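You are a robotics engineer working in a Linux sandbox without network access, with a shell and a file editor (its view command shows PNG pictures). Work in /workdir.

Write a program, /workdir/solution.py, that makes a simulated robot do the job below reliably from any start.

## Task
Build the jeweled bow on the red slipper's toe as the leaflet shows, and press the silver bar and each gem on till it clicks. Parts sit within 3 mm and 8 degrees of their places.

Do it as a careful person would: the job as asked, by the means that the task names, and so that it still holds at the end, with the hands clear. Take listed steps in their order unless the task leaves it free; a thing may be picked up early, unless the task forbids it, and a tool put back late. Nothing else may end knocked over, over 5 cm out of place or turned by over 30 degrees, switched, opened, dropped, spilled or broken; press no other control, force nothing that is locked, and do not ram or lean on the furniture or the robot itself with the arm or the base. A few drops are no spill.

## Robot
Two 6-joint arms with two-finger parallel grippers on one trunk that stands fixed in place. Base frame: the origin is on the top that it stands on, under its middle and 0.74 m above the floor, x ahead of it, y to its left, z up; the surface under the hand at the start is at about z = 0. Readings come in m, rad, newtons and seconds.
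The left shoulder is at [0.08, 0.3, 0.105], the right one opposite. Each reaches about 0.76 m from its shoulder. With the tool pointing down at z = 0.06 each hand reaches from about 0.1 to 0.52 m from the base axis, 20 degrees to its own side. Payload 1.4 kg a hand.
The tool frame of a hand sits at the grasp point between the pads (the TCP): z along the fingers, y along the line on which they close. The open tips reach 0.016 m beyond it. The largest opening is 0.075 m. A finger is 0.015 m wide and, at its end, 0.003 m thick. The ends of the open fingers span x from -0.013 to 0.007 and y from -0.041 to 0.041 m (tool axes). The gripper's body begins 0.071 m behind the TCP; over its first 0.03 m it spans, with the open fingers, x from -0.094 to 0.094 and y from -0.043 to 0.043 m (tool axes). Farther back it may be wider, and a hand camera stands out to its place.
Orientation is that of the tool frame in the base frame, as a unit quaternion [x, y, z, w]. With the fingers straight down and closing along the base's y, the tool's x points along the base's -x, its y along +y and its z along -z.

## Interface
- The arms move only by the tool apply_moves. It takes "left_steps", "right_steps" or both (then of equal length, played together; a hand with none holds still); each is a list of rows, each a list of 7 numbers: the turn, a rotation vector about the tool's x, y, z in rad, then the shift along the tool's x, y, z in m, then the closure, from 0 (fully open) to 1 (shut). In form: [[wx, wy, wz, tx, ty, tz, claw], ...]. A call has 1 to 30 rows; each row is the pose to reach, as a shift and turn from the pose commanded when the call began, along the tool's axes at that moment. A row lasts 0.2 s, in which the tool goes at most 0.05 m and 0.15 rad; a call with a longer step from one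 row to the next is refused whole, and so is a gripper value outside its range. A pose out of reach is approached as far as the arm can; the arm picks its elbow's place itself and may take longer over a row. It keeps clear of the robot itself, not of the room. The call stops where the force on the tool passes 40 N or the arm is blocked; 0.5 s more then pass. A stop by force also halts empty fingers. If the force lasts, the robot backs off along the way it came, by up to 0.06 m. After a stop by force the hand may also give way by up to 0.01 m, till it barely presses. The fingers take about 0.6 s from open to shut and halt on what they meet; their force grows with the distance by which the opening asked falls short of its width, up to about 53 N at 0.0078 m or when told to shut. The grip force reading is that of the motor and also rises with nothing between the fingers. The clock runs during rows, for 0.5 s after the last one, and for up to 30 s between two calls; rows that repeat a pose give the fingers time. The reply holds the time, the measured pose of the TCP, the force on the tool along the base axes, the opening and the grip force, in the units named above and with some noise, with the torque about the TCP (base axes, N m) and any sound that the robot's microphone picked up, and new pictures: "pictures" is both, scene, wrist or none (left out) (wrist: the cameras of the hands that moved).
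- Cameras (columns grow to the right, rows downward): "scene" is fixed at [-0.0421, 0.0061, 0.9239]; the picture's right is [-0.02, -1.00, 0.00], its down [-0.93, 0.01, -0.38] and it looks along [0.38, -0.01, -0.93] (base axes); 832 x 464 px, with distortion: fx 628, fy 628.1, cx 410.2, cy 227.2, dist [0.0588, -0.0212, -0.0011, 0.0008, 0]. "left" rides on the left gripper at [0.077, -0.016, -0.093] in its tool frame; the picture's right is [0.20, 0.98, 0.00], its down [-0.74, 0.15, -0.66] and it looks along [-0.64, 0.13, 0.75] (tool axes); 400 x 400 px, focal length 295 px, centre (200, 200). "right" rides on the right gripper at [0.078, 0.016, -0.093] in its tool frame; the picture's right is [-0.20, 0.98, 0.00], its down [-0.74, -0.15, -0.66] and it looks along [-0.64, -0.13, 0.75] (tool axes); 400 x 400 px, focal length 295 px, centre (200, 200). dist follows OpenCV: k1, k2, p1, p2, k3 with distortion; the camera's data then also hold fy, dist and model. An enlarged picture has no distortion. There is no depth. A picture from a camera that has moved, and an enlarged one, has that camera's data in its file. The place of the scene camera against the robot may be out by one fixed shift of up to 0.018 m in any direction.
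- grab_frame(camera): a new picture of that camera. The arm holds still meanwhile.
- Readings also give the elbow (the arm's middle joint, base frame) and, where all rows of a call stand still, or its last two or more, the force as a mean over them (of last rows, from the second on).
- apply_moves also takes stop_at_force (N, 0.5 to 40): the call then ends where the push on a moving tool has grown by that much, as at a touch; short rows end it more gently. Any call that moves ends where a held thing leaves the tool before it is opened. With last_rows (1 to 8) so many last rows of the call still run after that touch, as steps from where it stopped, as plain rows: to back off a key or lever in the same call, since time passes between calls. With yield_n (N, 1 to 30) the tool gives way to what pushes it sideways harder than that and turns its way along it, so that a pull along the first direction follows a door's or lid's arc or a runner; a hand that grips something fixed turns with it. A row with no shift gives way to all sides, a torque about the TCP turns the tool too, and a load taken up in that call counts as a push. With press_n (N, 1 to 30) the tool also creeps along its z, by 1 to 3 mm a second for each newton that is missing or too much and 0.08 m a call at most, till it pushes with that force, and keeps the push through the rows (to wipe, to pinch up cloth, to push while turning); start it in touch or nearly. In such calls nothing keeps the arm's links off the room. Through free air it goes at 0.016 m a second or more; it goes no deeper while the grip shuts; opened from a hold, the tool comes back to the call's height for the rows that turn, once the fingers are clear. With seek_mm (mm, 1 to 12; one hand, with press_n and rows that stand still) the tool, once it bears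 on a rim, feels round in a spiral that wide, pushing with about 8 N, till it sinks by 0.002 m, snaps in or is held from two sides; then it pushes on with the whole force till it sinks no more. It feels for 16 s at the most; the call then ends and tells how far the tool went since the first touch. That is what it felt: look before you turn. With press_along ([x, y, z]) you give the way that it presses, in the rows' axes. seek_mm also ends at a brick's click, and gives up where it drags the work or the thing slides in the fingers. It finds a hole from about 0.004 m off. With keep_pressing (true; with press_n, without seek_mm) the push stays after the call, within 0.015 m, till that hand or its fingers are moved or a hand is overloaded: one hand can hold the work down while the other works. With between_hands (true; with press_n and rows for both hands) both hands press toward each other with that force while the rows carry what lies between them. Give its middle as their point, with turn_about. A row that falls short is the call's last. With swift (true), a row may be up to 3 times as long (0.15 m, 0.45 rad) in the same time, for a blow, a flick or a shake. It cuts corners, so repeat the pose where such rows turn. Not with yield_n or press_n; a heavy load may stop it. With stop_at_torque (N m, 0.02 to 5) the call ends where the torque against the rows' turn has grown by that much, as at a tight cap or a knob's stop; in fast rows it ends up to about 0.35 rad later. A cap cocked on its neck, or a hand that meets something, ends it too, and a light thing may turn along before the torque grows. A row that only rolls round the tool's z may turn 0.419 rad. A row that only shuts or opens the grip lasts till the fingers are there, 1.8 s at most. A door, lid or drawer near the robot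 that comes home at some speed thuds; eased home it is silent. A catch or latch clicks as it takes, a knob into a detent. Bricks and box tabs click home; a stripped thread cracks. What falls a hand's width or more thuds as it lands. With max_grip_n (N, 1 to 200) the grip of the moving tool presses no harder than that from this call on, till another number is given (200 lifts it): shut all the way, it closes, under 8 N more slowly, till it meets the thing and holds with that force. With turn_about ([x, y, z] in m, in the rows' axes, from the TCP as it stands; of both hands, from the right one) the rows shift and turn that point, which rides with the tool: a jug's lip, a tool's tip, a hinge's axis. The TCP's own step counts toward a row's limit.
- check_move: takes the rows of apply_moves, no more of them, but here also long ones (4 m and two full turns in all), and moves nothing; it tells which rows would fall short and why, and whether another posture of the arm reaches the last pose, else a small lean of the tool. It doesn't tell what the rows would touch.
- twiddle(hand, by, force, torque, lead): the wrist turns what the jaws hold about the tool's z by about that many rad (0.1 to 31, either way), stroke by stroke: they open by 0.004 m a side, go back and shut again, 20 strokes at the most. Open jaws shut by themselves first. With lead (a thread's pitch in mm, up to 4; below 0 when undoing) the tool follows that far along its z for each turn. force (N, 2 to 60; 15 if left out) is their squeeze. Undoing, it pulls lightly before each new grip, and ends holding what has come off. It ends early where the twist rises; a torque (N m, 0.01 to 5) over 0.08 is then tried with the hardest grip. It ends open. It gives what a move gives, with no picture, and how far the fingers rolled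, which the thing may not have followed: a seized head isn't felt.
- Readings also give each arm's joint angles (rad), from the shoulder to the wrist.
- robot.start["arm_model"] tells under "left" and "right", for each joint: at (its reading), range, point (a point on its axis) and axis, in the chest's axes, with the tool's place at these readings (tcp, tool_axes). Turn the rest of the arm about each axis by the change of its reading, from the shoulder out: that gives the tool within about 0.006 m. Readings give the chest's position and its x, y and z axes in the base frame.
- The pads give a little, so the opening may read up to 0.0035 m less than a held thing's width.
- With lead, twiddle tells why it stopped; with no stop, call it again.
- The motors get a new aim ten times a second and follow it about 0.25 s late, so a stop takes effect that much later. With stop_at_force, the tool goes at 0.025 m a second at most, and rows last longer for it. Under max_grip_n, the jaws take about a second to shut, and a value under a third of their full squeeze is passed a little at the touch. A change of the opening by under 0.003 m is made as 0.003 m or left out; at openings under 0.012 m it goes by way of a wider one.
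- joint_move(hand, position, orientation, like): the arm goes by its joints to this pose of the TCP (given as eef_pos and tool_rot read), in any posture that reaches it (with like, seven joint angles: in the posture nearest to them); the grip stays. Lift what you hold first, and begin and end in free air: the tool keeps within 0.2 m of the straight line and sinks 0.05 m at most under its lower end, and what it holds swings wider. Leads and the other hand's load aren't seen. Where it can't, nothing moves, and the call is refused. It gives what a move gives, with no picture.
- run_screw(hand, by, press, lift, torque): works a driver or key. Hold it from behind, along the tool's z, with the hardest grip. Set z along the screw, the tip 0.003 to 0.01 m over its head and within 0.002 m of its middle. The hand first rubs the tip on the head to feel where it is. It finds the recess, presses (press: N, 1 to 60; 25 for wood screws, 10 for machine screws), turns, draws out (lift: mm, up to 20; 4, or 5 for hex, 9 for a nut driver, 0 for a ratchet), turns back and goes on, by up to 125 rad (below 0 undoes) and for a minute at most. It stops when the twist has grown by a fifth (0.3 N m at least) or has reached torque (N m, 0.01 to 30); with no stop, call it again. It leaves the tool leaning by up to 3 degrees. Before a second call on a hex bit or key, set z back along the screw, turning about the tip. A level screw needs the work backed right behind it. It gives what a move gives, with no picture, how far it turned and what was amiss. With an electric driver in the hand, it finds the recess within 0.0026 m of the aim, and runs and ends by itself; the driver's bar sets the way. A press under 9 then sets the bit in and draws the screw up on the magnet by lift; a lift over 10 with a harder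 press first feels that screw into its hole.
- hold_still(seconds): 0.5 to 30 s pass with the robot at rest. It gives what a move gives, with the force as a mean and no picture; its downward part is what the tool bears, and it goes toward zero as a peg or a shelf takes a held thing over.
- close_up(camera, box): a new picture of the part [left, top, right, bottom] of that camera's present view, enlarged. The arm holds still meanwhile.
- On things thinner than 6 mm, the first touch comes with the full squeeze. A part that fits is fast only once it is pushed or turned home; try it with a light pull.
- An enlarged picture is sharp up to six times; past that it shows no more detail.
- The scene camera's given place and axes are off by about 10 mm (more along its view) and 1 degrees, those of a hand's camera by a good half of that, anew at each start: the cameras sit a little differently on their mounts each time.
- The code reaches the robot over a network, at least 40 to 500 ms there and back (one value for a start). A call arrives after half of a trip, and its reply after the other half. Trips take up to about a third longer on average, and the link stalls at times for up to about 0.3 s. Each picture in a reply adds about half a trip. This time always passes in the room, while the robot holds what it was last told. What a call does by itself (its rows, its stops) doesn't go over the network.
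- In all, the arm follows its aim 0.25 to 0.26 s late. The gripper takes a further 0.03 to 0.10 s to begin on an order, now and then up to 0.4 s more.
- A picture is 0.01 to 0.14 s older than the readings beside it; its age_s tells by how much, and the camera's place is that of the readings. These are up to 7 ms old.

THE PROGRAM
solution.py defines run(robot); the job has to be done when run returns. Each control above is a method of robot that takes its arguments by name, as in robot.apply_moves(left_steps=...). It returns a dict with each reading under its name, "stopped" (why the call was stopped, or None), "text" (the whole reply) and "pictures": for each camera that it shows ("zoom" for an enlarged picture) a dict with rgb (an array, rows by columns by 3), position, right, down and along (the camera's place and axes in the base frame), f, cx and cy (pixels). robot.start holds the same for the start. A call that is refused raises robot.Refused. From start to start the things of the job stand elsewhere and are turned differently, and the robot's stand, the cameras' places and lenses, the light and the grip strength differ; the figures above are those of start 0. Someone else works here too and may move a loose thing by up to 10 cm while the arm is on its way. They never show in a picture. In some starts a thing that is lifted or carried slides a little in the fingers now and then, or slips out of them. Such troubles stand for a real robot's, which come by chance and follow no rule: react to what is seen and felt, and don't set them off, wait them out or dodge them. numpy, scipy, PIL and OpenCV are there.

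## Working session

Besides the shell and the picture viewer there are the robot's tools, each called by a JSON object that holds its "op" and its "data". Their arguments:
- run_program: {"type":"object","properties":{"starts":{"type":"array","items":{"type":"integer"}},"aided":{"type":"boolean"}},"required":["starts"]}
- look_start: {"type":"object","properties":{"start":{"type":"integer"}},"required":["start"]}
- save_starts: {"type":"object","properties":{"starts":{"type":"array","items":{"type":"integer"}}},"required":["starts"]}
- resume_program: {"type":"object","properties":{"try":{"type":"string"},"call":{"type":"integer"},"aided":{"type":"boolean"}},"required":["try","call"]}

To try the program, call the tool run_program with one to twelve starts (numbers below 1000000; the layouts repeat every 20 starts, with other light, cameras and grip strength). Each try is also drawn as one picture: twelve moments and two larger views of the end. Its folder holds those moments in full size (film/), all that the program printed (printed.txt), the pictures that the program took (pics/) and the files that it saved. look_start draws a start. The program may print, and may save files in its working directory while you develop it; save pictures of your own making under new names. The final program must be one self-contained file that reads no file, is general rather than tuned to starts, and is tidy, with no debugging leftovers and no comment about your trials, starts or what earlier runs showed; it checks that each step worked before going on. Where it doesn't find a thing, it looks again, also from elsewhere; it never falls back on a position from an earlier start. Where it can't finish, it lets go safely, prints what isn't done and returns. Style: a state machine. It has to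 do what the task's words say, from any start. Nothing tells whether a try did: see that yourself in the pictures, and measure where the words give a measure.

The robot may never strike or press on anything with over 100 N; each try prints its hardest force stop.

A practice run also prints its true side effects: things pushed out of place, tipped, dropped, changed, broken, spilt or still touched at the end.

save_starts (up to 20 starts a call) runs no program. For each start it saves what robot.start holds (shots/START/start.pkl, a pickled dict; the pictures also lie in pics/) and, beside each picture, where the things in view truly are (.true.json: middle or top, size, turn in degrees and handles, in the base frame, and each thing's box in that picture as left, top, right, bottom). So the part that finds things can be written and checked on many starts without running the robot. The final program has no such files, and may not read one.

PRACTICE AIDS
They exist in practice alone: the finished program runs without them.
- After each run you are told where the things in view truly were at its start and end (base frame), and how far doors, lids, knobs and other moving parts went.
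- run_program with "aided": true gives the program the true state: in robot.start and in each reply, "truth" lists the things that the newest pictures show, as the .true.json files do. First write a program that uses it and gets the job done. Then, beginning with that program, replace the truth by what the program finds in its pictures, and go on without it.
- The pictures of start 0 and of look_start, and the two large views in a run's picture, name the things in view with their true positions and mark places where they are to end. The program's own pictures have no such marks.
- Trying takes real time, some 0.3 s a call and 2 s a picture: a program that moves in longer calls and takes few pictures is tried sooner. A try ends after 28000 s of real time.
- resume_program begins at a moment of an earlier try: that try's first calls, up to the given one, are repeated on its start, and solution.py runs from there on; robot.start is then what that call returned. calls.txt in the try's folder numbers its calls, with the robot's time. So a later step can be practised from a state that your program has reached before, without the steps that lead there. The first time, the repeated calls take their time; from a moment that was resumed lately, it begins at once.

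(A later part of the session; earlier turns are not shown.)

```bash
cd /workdir && cat src/h_see.py src/i_plan.py
```

```text
# ---------------------------------------------------------------- measuring the parts

COMPASS = np.array([(np.cos(a), np.sin(a)) for a in np.arange(0, 360, 10) * DEG])


def coloured(view, paint, blur=1.0):
    """The pixels in which the paint's colour prevails."""
    r, g, b = np.moveaxis(view.features(blur)[..., :3], 2, 0)
    return {"red": r - np.maximum(g, b) > 0.33, "green": g - np.maximum(r, b) > 0.14,
            "blue": b - np.maximum(r, g) > 0.12, "gold": (g - b > 0.27) & (r - g < 0.22)}[paint]


def cover(view, scene, grow):
    """The pixels that these things, in the camera's frame, cover when grown by some metres."""
    mask = np.zeros(view.rgb.shape[:2], np.uint8)
    for shape, T in scene:
        for corners in shape.corners:
            C = carry(T, corners)
            pairs = (C[:, None] + np.linspace(0, 1, 9)[:, None, None, None] * (C - C[:, None])).reshape(-1, 3)
            C = C if C[:, 2].min() > 0.02 else pairs[pairs[:, 2] > 0.02]
            if len(C):
                uv = view.project(C)[:, None] + COMPASS[::4] * (view.f * grow / C[:, 2, None, None])
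                hull = cv2.convexHull(np.clip(uv, -2e4, 2e4).reshape(-1, 2).astype(np.int32))
                cv2.fillConvexPoly(mask, hull, 1)
    return mask > 0


def strangers(view, T, world, paint, without=(), grow=0.003):
    """The pixels of a colour that no known thing explains; the board's frame is at T."""
    known = [(t.shape, t.T) for t in world.things
             if t.kind.paint == paint and t.T is not None and t not in without]
    known += [(SLIPPER, world.plate)] * (paint in ("red", "gold"))
    drawings = [(LEAFLET, T @ world.leaflet @ flat(0.014, y, 0.02)) for y in (-0.2, 0, 0.2)]
    return (coloured(view, paint) & ~cover(view, [(shape, T @ P) for shape, P in known], grow)
            & ~cover(view, drawings, 0))


def patches(mask):
    count, labels = cv2.connectedComponents(cv2.morphologyEx(mask.astype(np.uint8), cv2.MORPH_OPEN,
                                                             np.ones((2, 2), np.uint8)))
    found = np.argwhere(labels)
    order = labels[tuple(found.T)]
    return [found[order == k, ::-1].astype(float) for k in range(1, count)]


def spot_gems(view, T, world, kind, without=()):
    """Where gems of a kind that are not known yet seem to lie, the likeliest first."""
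    ground = [(shape, T @ P) for shape, P in world.fixed()]
    found = []
    for uv in patches(strangers(view, T, world, kind.paint, without)):
        ray = view.rays(uv.mean(0))
        depth = cast(ground, ray[None])[0][0]
        down = -(ray @ T[:3, 2])
        if np.isfinite(depth) and down > 0.05:
            depth -= 0.006 / down
            X = carry(inv(T), ray * depth)
            size = len(uv) * (depth / view.f) ** 2 / (kind.shape.high[0] * 0.026)
            if 0.25 < size < 3 and abs(X[0]) < 0.32 and abs(X[1]) < 0.5:
                found.append((abs(np.log(size)), X))
    return [X for _, X in sorted(found, key=lambda item: item[0])]


def gem_outline(view, T, world, gem):
    """How far the gem's patch reaches in each direction of the picture, or None."""
    X = carry(T, gem.middle())
    mask = strangers(view, T, world, gem.kind.paint, [gem], grow=0.001)
    area = (view.f / X[2]) ** 2 * gem.shape.high[0] * 0.026
    found = [uv for uv in patches(mask) if 0.5 < len(uv) / area < 1.9 and view.holds(uv, 2).all()]
    if found:
        uv = min(found, key=lambda uv: np.linalg.norm(uv.mean(0) - view.project(X)))
        return (uv @ COMPASS.T).max(0)


def gem_turns(kind):
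    """Ways in which a gem may be turned, and how unlikely each is to last."""
    spins = np.arange(0, 90, 10) if kind is RED_GEM else np.array([0, 15])
    angles = np.vstack([grid(np.linspace(0, 360, int(44 * np.sin(t * DEG)) + 1, endpoint=False), [t],
                             spins if t % 180 else np.arange(0, 90, 3)) for t in np.arange(0, 181, 7.5)])
    unlikely = np.where(angles[:, 1] % 90 == 0, 0, 0.012) + 0.004 * (angles[:, 1] > 0)
    return Rotation.from_euler("ZYZ", angles, degrees=True).as_matrix(), unlikely


def gem_pose(gem, sights):
    """The pose that fits the gem's outlines, (view, board's frame in it, outline) each, and how
    far off they still are in mm."""
    turns, cost = gem_turns(gem.kind)
    middle, corners = gem.middle(), gem.shape.points - gem.shape.middle
    free = np.c_[COMPASS, np.ones(len(COMPASS))]
    for _ in range(2):
        misses = []
        for view, T, reach in sights:
            uv = view.project(carry(T, middle + corners @ turns.transpose(0, 2, 1)))
            misses.append((reach - (uv @ COMPASS.T).max(1)) * carry(T, middle)[2] / view.f / MM)
        shifts = np.array(misses) @ np.linalg.pinv(free).T
        rest = np.mean(np.log1p(((np.array(misses) - shifts @ free.T) / 0.35) ** 2), (0, 2)) * 0.35 ** 2
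        best = np.argmin(rest + cost)
        rows, pulls = [0.15 * UP], [0.0]
        for (view, T, _), shift in zip(sights, shifts[:, best]):
            X = carry(T, middle)
            rows += list(np.c_[np.eye(2), -X[:2] / X[2]] @ T[:3, :3])
            pulls += list(shift[:2] * MM)
        middle = middle + np.linalg.lstsq(np.array(rows), np.array(pulls), rcond=None)[0]
    return frame(turns[best], middle - turns[best] @ gem.shape.middle), np.sqrt(rest[best])


def rest_on_floor(world, gem):
    """Sets a gem that lies flat on one of its faces exactly on the floor; tells whether it does."""
    X = carry(gem.T, gem.shape.points)
    floor = world.floor(X[X[:, 2] < X[:, 2].min() + 0.0012])
    gap = X[:, 2].min() - floor.max()
    level = abs(wrap(tilt_of(gem.T), np.pi / 2)) < 2 * DEG and abs(gap) < 0.0022
    if level or gap < 0:
        gem.T = shifted(gem.T, -UP * gap)
    return level


def about(point, turn, shift, axes=np.eye(4)):
    """A prior whose turns are about `point` and whose directions are those of `axes`, both given
    in the frame of the thing."""
    return adjoint(frame(axes[:3, :3], point)) @ spread(turn, shift)


def see_thing(arm, view, thing, turn, shift):
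    """Measures a thing that lies about where it is thought to; the errors allowed are along the
    board's axes. Returns the fit, in the board's frame."""
    camera = arm.camera()
    T = inv(camera) @ thing.T
    near = arm.close_up(view, carry(T, thing.shape.points), 1.9 if thing.kind.gem else 1.15)
    prior = about(thing.shape.middle, turn, shift, inv(thing.T))
    fit = measure([near], T, prior, [(thing.shape, np.eye(4))], arm.around([thing]))
    fit.T = camera @ fit.T
    return fit


def see_held(arm, views, turn=(0.7, 2, 0.7), shift=(1.0, 0.3, 0.7)):
    """Measures how the held thing sits in the hand; the errors allowed are along the tool's axes."""
    thing, T = arm.held, inv(arm.mount) @ arm.grip
    prior = about(carry(inv(arm.grip), [0, 0, TIP - 0.003]), turn, shift, inv(arm.grip))
    if thing.kind.turns > 4:
        prior = np.c_[prior, [0, 0, 8 * DEG, 0, 0, 0]]
    fit = measure(views, T, prior, [(thing.shape, np.eye(4))], arm.around()[:-1])
    fit.T = arm.mount @ fit.T
    return fit


def see_stack(arm, views, turn=1.0, shift=1.2):
    """Measures where the slipper stands by its pins and by what is on them."""
    world, camera = arm.world, arm.camera()
    parts = [(shape, inv(world.plate) @ T) for shape, T in world.stack()]
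    others = [(shape, inv(camera) @ T) for shape, T in world.fixed() + world.loose()] + arm.hand()
    level = about(carry(inv(world.plate), world.plate[:3, 3]), (0.1, 0.1, turn), (shift, shift, 0.4))
    start = flat(*world.plate[:2, 3], 0.062, yaw_of(world.plate))
    fit = measure(views, inv(camera) @ start, level, parts, others)
    if fit.share > 0.5 and fit.points > 25:
        world.move_stack(camera @ fit.T)
        return True
    return False

# ---------------------------------------------------------------- choosing grasps and places

DOWN = np.diag([-1.0, 1.0, -1.0])
HOVER = 0.03


def pointing(yaw, lean=0.0, swing=0.0):
    """The tool turned from straight down; a lean above 0 lowers the side without the camera."""
    return rot(UP * yaw) @ DOWN @ rot([0, lean, 0]) @ rot([swing, 0, 0])


class Grasp:
    """The tool's pose in a thing's frame, the thing's width there, the gap to each open finger,
    how much is against this grasp, and whether the thing can be seated with it."""

    def __init__(self, R, tip, width, gap, cost, seats):
        self.T = frame(R, np.array(tip) * MM - R[:, 2] * TIP)
        self.width, self.opening, self.cost, self.seats = width * MM, (width + 2 * gap) * MM, cost, seats


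def grasps(kind):
    found = []

    def from_above(x, yaws, width, low, leans, cost=0.0):
        for yaw, lean, gap in grid(yaws, leans, [5, 3]):
            tip = (x, 0, low + 5.5 * np.sin(abs(lean) * DEG))
            against = cost + (lean / 12) ** 2 + (gap < 5)
            found.append(Grasp(pointing(yaw * DEG, lean * DEG), tip, width, gap, against, True))

    if kind is RIBBON:
        from_above(5, [0], 34, 0.8, [0, -10, 10, -20])
        from_above(-5.5, [90, -90], 35, 0.8, [0, -10, 10, -20, 20], cost=4)
    elif not kind.gem:
        width = {LARGE_BOW: 26, SMALL_BOW: 24, BAR: 20}[kind]
        from_above(0, [90, -90], width, 0.8, [0, -10, 10, -20, 20])
    else:
        yaws = np.arange(0, 360, 90) if kind is RED_GEM else np.arange(15, 360, 30)
        width = 2 * kind.shape.high[0] / MM * (1 if kind is RED_GEM else 0.966)
        from_above(0, yaws, width, 3.3, [0, -10, 10, -20, 20, -30, 30])
        for yaw, lean, deep, height in grid(yaws, np.arange(40, 321, 10), [3.5, 2.2], [5, 7.5]):
            R = pointing(yaw * DEG, lean * DEG)
            against = 0.5 * (deep < 3) + (height > 5)
            found.append(Grasp(R, UP * height + R[:, 2] * deep, width, 4, against, False))
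        for yaw, turn in grid(np.arange(0, 360, 15), [90, -90]):
            R = rot(UP * yaw * DEG) @ rot([turn * DEG, 0, 0])
            found.append(Grasp(R, UP * 6.25 + R[:, 2] * 3.5, 12.5, 3, 2, False))
    return found


def hand_gaps(arm, poses, openings, without):
    """How near the hand alone comes to anything at each pose."""
    finger = np.broadcast_to(FINGER_POINTS, (len(poses),) + FINGER_POINTS.shape).copy()
    finger[..., 1] += np.reshape(openings, (-1, 1)) / 2
    body = np.vstack([PALM_POINTS, carry(arm.mount, [0, 0, -0.012])])
    X = np.concatenate([finger, finger * [1, -1, 1], np.broadcast_to(body, (len(poses),) + body.shape)], 1)
    radius = np.r_[FINGER_MARGIN, FINGER_MARGIN, [0.008] * len(PALM_POINTS), 0.025]
    return arm.world.clearance(X @ poses[:, :3, :3].transpose(0, 2, 1) + poses[:, None, :3, 3], radius, without)


def lifted(poses, height):
    poses = poses.copy()
    poses[..., 2, 3] += height
    return poses


def strain(arm, poses, rise):
    """What it costs the arm to be at these poses and above them; inf if it cannot."""
    room = np.minimum(arm.room(arm.joints(poses)), arm.room(arm.joints(lifted(poses, rise))))
    return np.where(room > 0.035, 12 * np.maximum(0.16 - room, 0), np.inf)


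def reachable(arm, T, opening, rise, without):
    """Whether the whole arm is free at T and on the way up from there."""
    path = [arm.joints(lifted(T, h)) for h in (0, rise / 2, rise)]
    return min(arm.room(q) for q in path) > 0.02 and arm.clearance(path, opening, without).min() > -0.0003


def picks(arm, thing):
    """The grasps by which the arm can take the thing where it lies, with their costs."""
    options = [g for g in grasps(thing.kind) if (thing.T @ g.T)[2, 2] < -np.cos(47 * DEG)]
    if not options:
        return []
    poses = thing.T @ np.array([g.T for g in options])
    cost = strain(arm, poses, HOVER) + [g.cost for g in options] + 4 * poses[:, 2, 1] ** 2
    keep = np.flatnonzero(np.isfinite(cost))
    if not len(keep):
        return []
    poses, openings = poses[keep], [options[k].opening for k in keep]
    low, high = (hand_gaps(arm, lifted(poses, h), openings, [thing]) for h in (0, 0.004))
    cost = cost[keep] + np.maximum(0.004 - high, 0) / 0.001
    return [(c, options[k]) for c, k, a, b in zip(cost, keep, low, high) if a > 0.0004 and b > 0.001]


def seatings(arm, kind, grasp, seat, thing):
    """The cost of seating a thing so grasped, and the turn in which it is best seated."""
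    turns = np.array([flat(0, 0, 0, a) for a in np.arange(kind.turns) * 2 * np.pi / kind.turns])
    poses = seat @ turns @ grasp.T
    cost = strain(arm, poses, kind.depth + 0.015) + 6 * poses[:, 1, 1] ** 2 * (kind.turns > 4)
    for k in np.argsort(cost)[:6]:
        if np.isfinite(cost[k]) and reachable(arm, poses[k], grasp.width + 0.004, kind.depth + 0.015, [thing]):
            return cost[k], turns[k]
    return np.inf, None


class Plan:
    """Which arm takes a thing how, and the turn in which it is seated or else the pose in which it
    is set down for another grasp."""

    def __init__(self, cost, arm, grasp, turn=None, rest=None):
        self.cost, self.arm, self.grasp, self.turn, self.rest = cost, arm, grasp, turn, rest


def free_spots(world, thing):
    """Level places with room around them on the pad, board or table."""
    size = 0.017 if thing.kind.gem else np.abs(thing.shape.points[:, :2]).max() * 0.8
    spots = grid(np.arange(-0.17, 0.11, 0.02), np.arange(-0.375, 0.3, 0.02), [0])
    spots[:, 2] = world.floor(spots)
    rim = spots[:, None] + np.c_[COMPASS[::3], np.zeros(12)] * size
    level = np.ptp(np.c_[world.floor(rim.reshape(-1, 3)).reshape(rim.shape[:2]), spots[:, 2]], axis=1) < 0.001
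    others = world.stack() + world.loose([thing]) + [(HOLDERS, np.eye(4))]
    room = np.min([shape.distance(carry(inv(T), spots + UP * 0.008)) for shape, T in others], 0)
    return spots[level & (room > size + 0.025)], room[level & (room > size + 0.025)]


def work_left(kind, tilt):
    """What it is likely to cost to go on with a thing that is let go at this tilt."""
    if not kind.gem:
        return np.where(tilt < 3 * DEG, 0, np.inf)
    return np.interp(tilt / DEG, [0, 5, 20, 32, 40, 68, 80, 95, 115, 150, 180],
                     [0, 0, 2, 8, 40, 40, 21, 20, 26, 38, 40])


def plan_shift(world, arms, thing, options, finishers):
    """Plans to set the thing down where, and as upright as, it is easier to take for seating."""
    spots, room = free_spots(world, thing)
    reach = np.array([np.linalg.norm((spots - arm.foot())[:, :2], axis=1) for arm in finishers])
    unhandy = (np.abs(reach - 0.29).min(0) / 0.07) ** 2 + 2 * (spots[:, 2] < 0.014) + 40 * np.maximum(0.09 - room, 0)
    turns = np.array([frame(pointing(*a)) for a in grid(np.arange(0, 360, 15), np.arange(-40, 36, 5)) * DEG])
    plans = []
    for arm in arms:
        if not options[arm]:
            continue
        far = np.linalg.norm((spots - arm.foot())[:, :2], axis=1)
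        cost = unhandy + (np.maximum(far - 0.38, 0) / 0.03) ** 2 + (np.maximum(0.22 - far, 0) / 0.02) ** 2
        for k in np.argsort(cost)[[0, 2, 5]]:
            inward = unit((finishers[reach[:, k].argmin()].foot() - spots[k]) * [1, 1, 0])
            for price, grasp in options[arm]:
                poses = turns @ inv(grasp.T)
                total = work_left(thing.kind, np.arccos(np.clip(poses[:, 2, 2], -1, 1))) + price + cost[k]
                total += 1.5 * (np.hypot(*poses[:, :2, 2].T) - poses[:, :3, 2] @ inward) * (poses[:, 2, 2] < 0.7)
                X = (thing.shape.points - thing.shape.middle) @ poses[:, :3, :3].transpose(0, 2, 1)
                poses[:, :3, 3] = (spots[k] + np.outer(0.001 - X[..., 2].min(1), UP)
                                   - poses[:, :3, :3] @ thing.shape.middle)
                total += strain(arm, poses @ grasp.T, HOVER) + 3 * (1 + turns[:, 2, 2])
                plans += [Plan(total[i], arm, grasp, rest=poses[i]) for i in np.argsort(total)[:24]
                          if np.isfinite(total[i])]
    plans.sort(key=lambda plan: plan.cost)
    for first in range(0, len(plans), 200):
        some = plans[first:first + 200]
        poses = np.array([plan.rest @ plan.grasp.T for plan in some])
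        for plan, T, gap in zip(some, poses, hand_gaps(arms[0], poses, [p.grasp.opening for p in some], [thing])):
            arm, grasp = plan.arm, plan.grasp
            if (gap > 0.0005 and reachable(arm, T, grasp.opening, HOVER, [thing])
                    and reachable(arm, thing.T @ grasp.T, grasp.opening, HOVER, [thing])):
                return plan
    raise Trouble(f"no hand can take the {thing.kind.name} where it lies")


def plan_move(world, arms, thing, seat):
    """Plans to take the thing and seat it, or else to shift it."""
    kind, best = thing.kind, None
    options = {arm: sorted(picks(arm, thing), key=lambda item: item[0]) for arm in arms}
    for arm in arms:
        for cost, grasp in options[arm]:
            if grasp.seats and cost < (best.cost if best else 9):
                more, turn = seatings(arm, kind, grasp, seat, thing)
                if (cost + more < (best.cost if best else 9)
                        and reachable(arm, thing.T @ grasp.T, grasp.opening, HOVER, [thing])):
                    best = Plan(cost + more, arm, grasp, turn)
    if best:
        return best
    plain = [g for g in grasps(kind) if g.seats and g.cost < 5][::2][:14]
    finishers = [arm for arm in arms if any(np.isfinite(seatings(arm, kind, g, seat, thing)[0]) for g in plain)]
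    if not finishers:
        raise Trouble(f"no hand reaches the seat of the {kind.name}")
    return plan_shift(world, arms, thing, options, finishers)


def vantage(arm, X, distance, unlike=None, thing=None):
    """A pose from which the hand's camera sees the point X ahead of its fingers, as steeply as it
    can; from another side than the direction `unlike`. Returns it with its cost, or None."""
    angles = grid(np.arange(0, 360, 20), np.arange(-50, 31, 10), [-20, 0, 20]) * DEG
    R = np.array([pointing(*a) for a in angles])
    ray = arm.mount[:3, :3] @ unit([0, -0.33, 1])
    poses = np.array([frame(r, X - r @ (arm.mount[:3, 3] + ray * distance)) for r in R])
    sight, q = R @ ray, arm.joints(poses)
    cost = (strain(arm, poses, 0) + (np.arccos(-sight[:, 2]) / 0.5) ** 2 + (angles[:, 2] != 0)
            + 0.5 * np.nan_to_num(np.abs(q - arm.q).sum(1)))
    if unlike is not None:
        cost += 25 * np.maximum(0.85 - np.arccos(np.clip(sight @ unlike, -1, 1)), 0)
    halo = np.vstack([np.zeros(3), np.c_[COMPASS[::4], np.zeros(9)] * 0.013])
    for k in np.argsort(cost)[:150]:
        if not np.isfinite(cost[k]):
            break
        if thing:
            T = inv(poses[k] @ arm.mount)
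            depth, paint = cast([(shape, T @ P) for shape, P in arm.world.scene([thing])],
                                unit(carry(T, X) + halo))
            if depth[0] < distance - 0.004 or (paint == PAINT[thing.kind.paint]).any() or \
                    (paint == PAINT["other"]).any():
                continue
        if arm.clearance([q[k]], max(arm.width, 0.05))[0] > 0.014:
            return cost[k], poses[k]
```

```bash
cd /workdir && cat src/j_job.py dev/hook.py dev/exp6.py dev/exp_common.py dev/t8.py dev/ml.py
```

```text
# ---------------------------------------------------------------- the job

class Job:
    """The state machine. Each state is a method that returns the next state."""

    def __init__(self, robot):
        self.robot, self.world = robot, World()
        self.arms, self.step, self.setbacks = [], 0, 0
        self.thing = self.plan = self.scene = None

    def run(self):
        state = self.survey
        while state:
            try:
                state = state()
            except (Trouble, self.robot.Refused) as trouble:
                print(f"{trouble}")
                self.setbacks += 1
                state = None

    # ----- looking about

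    def scene_view(self, box=None):
        size = self.robot.start["pictures"]["scene"]["rgb"].shape[1::-1]
        return View(self.robot.close_up(camera="scene", box=box or [0, 0, *size])["pictures"]["zoom"])

    def notice(self, view, T):
        """Takes note of the gems in a picture that are not known yet."""
        things = self.world.things
        for kind in (RED_GEM, GREEN_GEM, BLUE_GEM):
            missing = sum(k is kind for k, _, _ in STEPS) - sum(t.kind is kind for t in things)
            for X in spot_gems(view, T, self.world, kind)[:missing] if missing else []:
                things.append(Thing(kind, frame(None, X - kind.shape.middle)))

    def use(self, arm):
        """Gets the other arm out of the way; an arm that is used for the first time finds its bearings."""
        other = arm.other
        if np.abs(other.q - other.rest).max() > 0.15:
            other.travel(other.pose(other.rest))
        if not arm.ready:
            arm.find_fingers()
            side, seen, last = np.sign(arm.foot()[1]), 0, None
            for X in [(-0.04, 0.09 * side, 0.015), (-0.04, -0.1, 0.015), (-0.04, 0.16 * side, 0.015), (0, -0.2, 0.015)]:
                found = vantage(arm, np.array(X), 0.26, last)
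                if found and seen < 2:
                    view = arm.look(arm.travel(found[1], 0.05, pictures="wrist"))
                    seen, last = seen + view.located, unit(X - arm.camera()[:3, 3])
            if not seen:
                raise Trouble(f"the {arm.side} camera does not show the board")
            arm.ready = True

    def watch(self, thing, distance, unlike=None):
        """Brings the handier camera to a thing and takes a picture."""
        found = [(vantage(arm, thing.middle(), distance, unlike, thing), arm) for arm in self.arms]
        found = [(v[0] + 8 * np.linalg.norm(thing.middle() - arm.foot()), k) for k, (v, arm) in enumerate(found) if v]
        if not found:
            raise Trouble(f"no camera gets near the {thing.kind.name}")
        arm = self.arms[min(found)[1]]
        self.use(arm)
        pose = vantage(arm, thing.middle(), distance, unlike, thing)[1]
        return arm, arm.look(arm.travel(pose, 0.05, pictures="wrist"), [thing])

    # ----- states

    def survey(self):
        world, view = self.world, self.scene_view()
        fit = find_board(view, [(BOARD, np.eye(4))] + world.stack() + world.loose())
        if fit.share < 0.4:
            raise Trouble("the board is not in view")
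        board = view.pose @ fit.T
        world.base = inv(flat(*board[:2, 3], 0, yaw_of(board)))
        world.leaflet = find_leaflet(view, fit.T, world.fixed() + world.stack() + world.loose()).T
        left, right = self.arms = [Arm(self.robot, side, world) for side in ("left", "right")]
        left.other, right.other = right, left
        for arm in self.arms:
            arm.white = view.white
            inward = unit((arm.foot() - arm.pose()[:3, 3]) * [1, 1, 0])
            arm.line(shifted(arm.pose(), 0.08 * inward + 0.03 * UP), pace=0.02)
            arm.rest, arm.ready = arm.aimed(), False
        self.scene, self.white = fit.T, view.white
        uv = np.clip(view.project(carry(fit.T, grid([-0.2, 0.2], [-0.36, 0.36], [0]))), 0, view.size)
        self.box = [int(v) for v in (*uv.min(0), *uv.max(0))]
        view = self.scene_view(self.box)
        view.set_white(self.white)
        self.notice(view, self.scene)
        return self.choose

    def choose(self):
        if self.step == len(STEPS):
            return self.finish
        kind = STEPS[self.step][0]
        left = [t for t in self.world.things if t.kind is kind and not t.seated and t.T is not None]
        if not left:
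            raise Trouble(f"no {kind.name} is in view")
        self.thing = left[0]
        return self.think if self.thing.sure else self.locate

    def locate(self):
        thing, world = self.thing, self.world
        arm, view = self.watch(thing, 0.17)
        self.notice(view, inv(arm.camera()))
        if thing.kind.gem:
            sights = []
            for k in range(2):
                if k:
                    arm, view = self.watch(thing, 0.17, unit(thing.middle() - arm.camera()[:3, 3]))
                T = inv(arm.camera())
                spots = spot_gems(view, T, world, thing.kind, [thing])
                if not spots:
                    raise Trouble(f"the {thing.kind.name} is gone")
                if not k:
                    thing.T = shifted(thing.T, min(spots, key=lambda X: np.linalg.norm(X - thing.middle())) - thing.middle())
                near = arm.close_up(view, carry(T @ thing.T, thing.shape.points), 2.2)
                outline = gem_outline(near, T, world, thing)
                if outline is None:
                    raise Trouble(f"the {thing.kind.name} is partly hidden")
                sights.append((near, T, outline))
                thing.T, miss = gem_pose(thing, sights)
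            rest_on_floor(world, thing)
        else:
            fit = see_thing(arm, view, thing, (0.1, 0.1, 3), (3, 3, 0.1))
            if fit.share < 0.5:
                raise Trouble(f"the {thing.kind.name} is gone")
            thing.T = fit.T
        thing.sure = True
        return self.think

    def think(self):
        self.plan = plan_move(self.world, self.arms, self.thing, self.world.seat(self.step))
        self.use(self.plan.arm)
        return self.pick

    def pick(self):
        thing, arm, grasp = self.thing, self.plan.arm, self.plan.grasp
        arm.travel(lifted(thing.T @ grasp.T, HOVER), grasp.opening)
        view = arm.look(arm.settle(lifted(thing.T @ grasp.T, HOVER - 0.008), pictures="wrist"), [thing])
        fit = see_thing(arm, view, thing, (0.1, 0.1, 3), (1.5, 1.5, 0.1))
        if fit.share < 0.5:
            raise Trouble(f"the {thing.kind.name} is gone")
        thing.T = fit.T
        goal = thing.T @ grasp.T
        arm.settle(goal)
        arm.play([arm.aimed()] * 5, 0.0)
        if abs(arm.width + 0.0017 - grasp.width) > 0.0025:
            raise Trouble(f"the hand did not get the {thing.kind.name}")
        slip = unstep(inv(arm.pose()) @ thing.T @ grasp.T) * [0, 1, 0, 1, 0, 1]
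        arm.held, arm.grip, thing.T = thing, step(slip) @ inv(grasp.T), None
        arm.line(lifted(goal, HOVER))
        return self.shift if self.plan.rest is not None else self.fit

    def check_hold(self, arm, view):
        near = arm.close_up(view, carry(inv(arm.mount) @ arm.grip, arm.held.shape.points), 1.5)
        fit = see_held(arm, [near])
        if fit.share < 0.4:
            raise Trouble(f"the {arm.held.kind.name} is not in the hand as it should be")
        arm.grip = fit.T
        return near

    def shift(self):
        thing, arm, grasp = self.thing, self.plan.arm, self.plan.grasp
        view = arm.look(arm.travel(lifted(self.plan.rest @ inv(arm.grip), HOVER), pictures="wrist"))
        self.check_hold(arm, view)
        goal = self.plan.rest @ inv(arm.grip)
        arm.settle(lifted(goal, -0.001), touching=True)
        arm.play([arm.aimed()] * 5, grasp.opening)
        thing.T, thing.sure, arm.held = arm.pose() @ arm.grip, False, None
        arm.line(lifted(goal, HOVER))
        return self.choose

    def fit(self):
        thing, arm, world, kind = self.thing, self.plan.arm, self.world, self.thing.kind
        goal = lambda above: lifted(world.seat(self.step) @ self.plan.turn @ inv(arm.grip), above)
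        stack = lambda: carry(inv(arm.camera()) @ world.plate, grid([-0.012, 0.012], [-0.05, 0.05], [0, 0.025]))
        arm.travel(goal(kind.depth + 0.025))
        view = arm.look(arm.settle(goal(kind.depth + 0.007), pictures="wrist"))
        near = self.check_hold(arm, view)
        see_stack(arm, [near] if not kind.gem else [arm.close_up(view, stack(), 1.1)], 0.5, 0.6)
        for _ in range(3):
            arm.settle(goal(kind.depth + 0.003))
            if np.linalg.norm((arm.pose() - goal(0))[:2, 3]) < 0.0007:
                break
        arm.settle(goal(max(kind.depth - 0.006, -0.002)), pace=0.002, touching=True, pictures="wrist")
        if not kind.clicks:
            arm.settle(goal(-0.001), touching=True, pictures="wrist")
        else:
            down = arm.aim[:3, :3].T @ -arm.stand()[2, :3]
            for force in (8, 16, 25):
                reply = arm.play([arm.aimed()] * 6, press_n=force, press_along=[float(v) for v in down], pictures="wrist")
                if "click" in reply["text"]:
                    break
        thing.T, thing.seated, arm.held = world.seat(self.step) @ self.plan.turn, True, None
        arm.play([arm.aimed()] * 5, self.plan.grasp.width + 0.006)
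        arm.line(goal(kind.depth + 0.02))
        view = arm.look(arm.settle(goal(kind.depth + 0.025), pictures="wrist"))
        see_stack(arm, [arm.close_up(view, stack(), 1.1)])
        self.step += 1
        return self.choose

    def finish(self):
        for arm in self.arms:
            arm.travel(arm.pose(arm.rest))


def run(robot):
    Job(robot).run()

# ---- dev hooks
import pickle, time, sys, traceback
from PIL import Image
np.set_printoptions(precision=2,suppress=True,linewidth=200)
LOG=[]; COUNT=[0]; OUT=open('trace.txt','w'); JOB=[None]; TRUTH={}
def say(*a):
    print(*a,file=OUT,flush=True)
def pose(x,y,z,yaw=0,lean=0,roll=0):
    return flat(x,y,z,yaw*DEG)@frame(DOWN)@step([roll*DEG,lean*DEG,0,0,0,0])
def vec(T):
    x=unstep(T); return np.r_[x[3:]*1e3,x[:3]/DEG]
def dv(A,B):
    return np.r_[(A[:3,3]-B[:3,3])*1e3,rotvec(A[:3,:3]@B[:3,:3].T)/DEG]
def save():
    pickle.dump(LOG,open('log.pkl','wb')); pickle.dump(MEAS,open('meas.pkl','wb'))
def overlay(fit,tag):
    ims=[]
    for l in fit.outlines:
        im=cv2.resize(np.clip(l.view.rgb,0,255).astype(np.uint8),None,fx=1.5,fy=1.5,interpolation=cv2.INTER_CUBIC)
        for p,g in zip(l.edge-l.n*l.miss[:,None],l.good): cv2.circle(im,tuple(np.round((p+.5)*1.5-.5).astype(int)),1,(0,255,0) if g else (255,0,255),-1)
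        ims.append(im)
    COUNT[0]+=1; keep_measure(tag)
    if ims:
        Image.fromarray(np.hstack(ims)).save('o%03d_%s.jpg'%(COUNT[0],tag),quality=85)
    return COUNT[0]
_measure=measure
LAST=[None]
def measure(*a,**k):
    f=_measure(*a,**k); LAST[0]=f; LAST[1:]=[a,k]; return f
NAMES={id(v):k for k,v in dict(BOARD=BOARD,TABLE=TABLE,SLIPPER=SLIPPER,LEAFLET=LEAFLET,PALM=PALM,F0=FINGERS[0],F1=FINGERS[1],RIBBON=RIBBON.shape,LARGE_BOW=LARGE_BOW.shape,SMALL_BOW=SMALL_BOW.shape,BAR=BAR.shape,RED_GEM=RED_GEM.shape,GREEN_GEM=GREEN_GEM.shape,BLUE_GEM=BLUE_GEM.shape).items()}
MEAS={}
def keep_measure(tag):
    a,k=LAST[1:]; nm=lambda L:[(NAMES[id(s)],T) for s,T in L]
    MEAS[COUNT[0]]=dict(tag=tag,views=[dict(rgb=v.rgb.astype(np.uint8),f=v.f,centre=v.centre,white=v.white) for v in a[0]],T=a[1],prior=a[2],parts=nm(a[3]),others=nm(a[4]) if len(a)>4 else [],k=k,out=LAST[0].T)
_look=Arm.look
def look(self,*a,**k):
    before=self.pose(); v=_look(self,*a,**k); f=LAST[0]; after=self.pose()
    say('   look o%03d %s %.2f %d'%(overlay(f,'look'),self.side,f.share,f.points),'moved',dv(after,before),'' if v.located else 'NOT LOCATED')
    return v
Arm.look=look
_see_thing=see_thing
def see_thing(arm,view,thing,*a,**k):
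    f=_see_thing(arm,view,thing,*a,**k); say('   thing o%03d %s %.2f %d'%(overlay(f,'thing'),thing.kind.name,f.share,f.points),'moved',dv(f.T,thing.T),'at',vec(f.T)); return f
_see_held=see_held
def see_held(arm,*a,**k):
    f=_see_held(arm,*a,**k); say('   held o%03d %.2f %d'%(overlay(f,'held'),f.share,f.points),'moved',dv(f.T,arm.grip),'at',f.T[:3,3]*1e3); return f
_see_stack=see_stack
def see_stack(arm,*a,**k):
    r=_see_stack(arm,*a,**k); f=LAST[0]; say('   stack o%03d %.2f %d'%(overlay(f,'stack'),f.share,f.points),r,'plate',vec(arm.world.plate)); return r
_gem_pose=gem_pose
def gem_pose(gem,sights):
    T,miss=_gem_pose(gem,sights); say('   gem_pose',gem.kind.name,len(sights),'mid',carry(T,gem.shape.middle)*1e3,'tilt %.0f'%(tilt_of(T)/DEG),'az %.0f'%(np.arctan2(T[1,2],T[0,2])/DEG),'miss %.2f'%miss); return T,miss
_plan_move=plan_move
def plan_move(world,arms,thing,seat):
    t=time.process_time(); p=_plan_move(world,arms,thing,seat); T=thing.T@p.grasp.T
    say('   plan %s cost %.1f'%(p.arm.side,p.cost),'tool x',T[:3,0],'z',T[:3,2],'open %.0f'%(p.grasp.opening*1e3),'seat' if p.rest is None else 'rest %s tilt %.0f'%(p.rest[:3,3]*1e3,tilt_of(p.rest)/DEG),'%.1fs'%(time.process_time()-t)); return p
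def _wrap_move(name):
    f=getattr(Arm,name)
    def g(self,T,*a,**k):
        r=f(self,T,*a,**k); say('   %s #%d %s to'%(name,NCALL[0],self.side[0]),T[:3,3]*1e3,'off',dv(self.pose(),T),'F',self.force,'w %.1f'%(self.width*1e3),r['stopped'] or ''); return r
    setattr(Arm,name,g)
for _n in ('travel','line','settle'): _wrap_move(_n)
NCALL=[0]
class Spy:
    def __init__(self,robot): self._r=robot; self.start=robot.start; self.Refused=robot.Refused
    def __getattr__(self,name):
        f=getattr(self._r,name)
        def g(**k):
            NCALL[0]+=1
            r=f(**k); e=dict(call=name,args=k,n=NCALL[0],reply={a:b for a,b in r.items() if a!='pictures'})
            J=JOB[0]
            if J and J.arms: e['aim']={a.side:a.aim for a in J.arms}
            LOG.append(e)
            for t in r.get('truth') or []: TRUTH.setdefault(t['name'],[]).append(t)
            extra=[l for l in r.get('text','').split('\n') if any(w in l.lower() for w in ('click','sound','thud','heard','left the tool','slid'))]
            if extra or 'press_n' in k:
                sd='left' if 'left_steps' in k else 'right'
                say('   #%d'%NCALL[0],k.get('press_n'),k.get('seek_mm'),extra, r.get('stopped'),r.get(sd+'_eef_pos'),r.get(sd+'_mean force'))
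            return r
        return g
def _wrap_state(name):
    f=getattr(Job,name)
    def g(self,*a,**k):
        say('%s step %d #%d cpu %.0f'%(name.upper(),self.step,NCALL[0],time.process_time()))
        try: return f(self,*a,**k)
        except Exception as e:
            say('  !!',repr(e))
            if not isinstance(e,Trouble): say(traceback.format_exc())
            raise
    g.__name__=name
    setattr(Job,name,g)
for _n in ('survey','choose','locate','think','pick','shift','fit','press','check','recover','search','finish','review'):
    if hasattr(Job,_n): _wrap_state(_n)
def run(robot):
    J=JOB[0]=Job(Spy(robot))
    try: J.run()
    finally:
        for t in J.world.things: say(t.kind.name,t.seated,None if t.T is None else t.middle()*1e3)
        say('calls',NCALL[0],'cpu',time.process_time()); save()
def run(robot):
    robot=Spy(robot); J=JOB[0]=Job(robot); J.survey(); A=J.arms[1]
    ch=A.chain; K0=np.array([80,80,80,10,10,10.]); rows=[]
    for yaw in (0,90):
        T=pose(.30,-.3,.035,yaw); A.play(A.sweep([A.aimed(),ch.inverse(T)]),0.0)
        A.play([ch.inverse(lifted(T,-.003*k)) for k in range(1,14)],stop_at_force=5)
        q=A.q; tip=carry(ch.forward(q),[0,0,TIP]); Jv=ch.jacobian(q,tip)[3:]; say('contact',tip*1e3)
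        for F in [(0,0,-6),(0,0,-16),(3,0,-16),(-3,0,-16),(0,3,-16),(0,-3,-16),(0,0,-28),(0,0,-3)]:
            a,b=A.aimed(),q+Jv.T@F/K0; sh=SHIVER*[1,1,-1,1,1,1]
            r=A.play([a+(b-a)*min(k/4,1)+sh*(-1)**k*max(0,1-k/10) for k in range(1,14)])
            Fm=np.array(r['right_mean force']); J2=ch.jacobian(A.q,carry(A.reading,[0,0,TIP]))[3:]
            say(F,'F',Fm,'tq',r['right_wrist_torque'],'tip',(carry(A.reading,[0,0,TIP])-tip)*1e3,'rot',dv(A.reading,ch.forward(q))[3:],'err',((b-A.q)*1e3).round(0),r['stopped']); rows.append(np.r_[b-A.q,-J2.T@Fm])
        A.play(A.sweep([A.aimed(),ch.inverse(T)]))
    rows=np.array(rows)
    for j in range(6):
        k,c=np.polyfit(rows[:,6+j],rows[:,j],1); say(j,'K %.1f'%(1/k),'off %.1f'%(c*1e3),'rms %.1f'%(1e3*np.std(rows[:,j]-k*rows[:,6+j])))
    save()

import pickle
from PIL import Image
np.set_printoptions(precision=2,suppress=True,linewidth=200)
DOWN = frame(np.diag([-1., 1, -1]))
LOG=[]
class H:
    def __init__(s,robot,side):
        s.robot,s.side=robot,side; s.chain=Chain(robot.start,side); s.read(robot.start); s.cmd=s.T.copy(); s.claw=0.
    def read(s,r):
        s.r=r; s.T=frame(Rotation.from_quat(r[s.side+'_tool_rot']).as_matrix(),r[s.side+'_eef_pos'])
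        s.q=np.array(r[s.side+'_joint angles'])[JOINTS]; s.F=np.array(r[s.side+'_wrist_force'])
    def play(s,poses,claw=None,tag='',**k):
        if claw is not None: s.claw=claw
        for i in range(0,len(poses),30):
            P=poses[i:i+30]; rows=[[*map(float,unstep(inv(s.cmd)@T)),s.claw] for T in P]
            kk=k if i+30>=len(poses) else {}
            r=s.robot.apply_moves(**{s.side+'_steps':rows},**kk); s.cmd=P[-1]; s.read(r)
            if r['stopped']: print('STOPPED',r['stopped'])
        LOG.append(dict(tag=tag,side=s.side,cmd=s.cmd,r={a:b for a,b in r.items() if a!='text'}))
        return r
    def go(s,T,hold=1,v=0.03,**k):
        q0,q1=s.chain.inverse(s.cmd),s.chain.inverse(T); d,a=apart(s.cmd,T)
        n=int(max(d/v,a/0.1,np.abs(q1-q0).max()/0.1))+1
        return s.play([s.chain.forward(q0+(q1-q0)*(i+1)/n) for i in range(n)]+[T]*hold,**k)
    def line(s,T,hold=1,v=0.02,**k):
        d,a=apart(s.cmd,T); n=int(max(d/v,a/0.1))+1
        return s.play([between(s.cmd,T,(i+1)/n) for i in range(n)]+[T]*hold,**k)
def pose(x,y,z,yaw=0,lean=0,roll=0):
    return flat(x,y,z,yaw*DEG)@DOWN@step([roll*DEG,lean*DEG,0,0,0,0])
def save():
    pickle.dump(LOG,open('log.pkl','wb'))
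# offline planner test
exec(open('/workdir/dev/world0.py').read())
import time
class R0:
    def __init__(s,st): s.start=st
def make(s):
    st=load_start(s); w=World(); b=BOARDS[s]; w.base=inv(flat(b[0],b[1]))
    tr=truth(s); lf=[t for t in tr if 'leaflet' in t['name']]
    if lf: lf=lf[0]; w.leaflet=flat(lf['centre'][0]-b[0],lf['centre'][1]-b[1],0,(lf['yaw']+90)*DEG)@flat(-.0965,0)
    L,R=Arm(R0(st),'left',w),Arm(R0(st),'right',w); L.other,R.other=R,L
    for a in (L,R):
        inward=unit((a.foot()-a.pose()[:3,3])*[1,1,0]); a.q=a.joints(shifted(a.pose(),.08*inward+.03*UP)); a.rest=a.q
    for t in tr:
        if 'gem' in t['name']:
            kind=RED_GEM if 'square' in t['name'] else GREEN_GEM if max(t['size'])>.0135 else BLUE_GEM
            p=np.array(t['centre'])-[b[0],b[1],0]
            g=Thing(kind,frame(rot(UP*t['yaw']*DEG)@rot([t['tilt']*DEG,0,0]))); g.T=shifted(g.T,p-g.middle()); rest_on_floor(w,g); w.things.append(g)
    return w,L,R
if __name__=='__main__':
  np.set_printoptions(precision=2)
  for s in map(int,sys.argv[1:]):
    w,L,R=make(s); print('layout',s,BOARDS[s])
    for k,(kind,_,_) in enumerate(STEPS):
        left=[t for t in w.things if t.kind is kind and not t.seated]
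        if not left: print('  missing',kind.name); continue
        th=left[0]; out='  %-10s (%4.0f %4.0f t%3.0f)'%(kind.name,*th.middle()[:2]*1e3,tilt_of(th.T)/DEG)
        v=[vantage(a,th.middle(),.17,None,th) for a in (L,R)]; out+=' v'+''.join('-' if x is None else 'LR'[i] for i,x in enumerate(v))
        for n in range(5):
            t=time.time()
            try: p=plan_move(w,[L,R],th,w.seat(k))
            except Trouble as e: out+=' !! %s'%e; break
            T=th.T@p.grasp.T
            out+=' | %s c%.1f lean%.0f %.1fs'%(p.arm.side[0],p.cost,np.arccos(-T[2,2])/DEG,time.time()-t)
            if p.rest is None: break
            th.T=p.rest; tl=tilt_of(th.T)/DEG; out+=' ->(%.0f %.0f t%.0f)'%(*th.middle()[:2]*1e3,tl)
            new=0 if tl<36 else 90 if tl<140 else 180
            if kind.gem and tl>.1:
                ax=unit(np.cross(UP,th.T[:3,2])); m=th.middle(); th.T=frame(rot(ax*(new-tl)*DEG)@th.T[:3,:3]); th.T=shifted(th.T,m-th.middle()); th.T=shifted(th.T,UP*(w.floor(m)[0]-carry(th.T,th.shape.points)[:,2].min()))
        print(out); th.T=w.seat(k)@(p.turn if p.turn is not None else np.eye(4)); th.seated=True
# re-run logged measurements
exec(open('/workdir/dev/world0.py').read())
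np.set_printoptions(precision=2)
SHAPES=dict(BOARD=BOARD,TABLE=TABLE,SLIPPER=SLIPPER,LEAFLET=LEAFLET,PALM=PALM,F0=FINGERS[0],F1=FINGERS[1],RIBBON=RIBBON.shape,LARGE_BOW=LARGE_BOW.shape,SMALL_BOW=SMALL_BOW.shape,BAR=BAR.shape,RED_GEM=RED_GEM.shape,GREEN_GEM=GREEN_GEM.shape,BLUE_GEM=BLUE_GEM.shape)
def load_meas(d):
    M=pickle.load(open(d+'/meas.pkl','rb'))
    for m in M.values():
        m['views']=[logview(v) for v in m['views']]; m['names']=[n for n,_ in m['parts']]; m['onames']=[n for n,_ in m['others']]
        for k in ('parts','others'): m[k]=[(SHAPES[n],T) for n,T in m[k]]
    return M
def dv(A,B): return np.r_[(A[:3,3]-B[:3,3])*1e3,rotvec(A[:3,:3]@B[:3,:3].T)/DEG]
def alone(m,name,prior):
    k=m['names'].index(name); s,P=m['parts'][k]; T=m['out']@P
    others=m['others']+[(s2,m['out']@P2) for j,(s2,P2) in enumerate(m['parts']) if j!=k]
    f=measure(m['views'],T,prior,[(s,np.eye(4))],others); return f,dv(inv(m['out'])@f.T,P)
```

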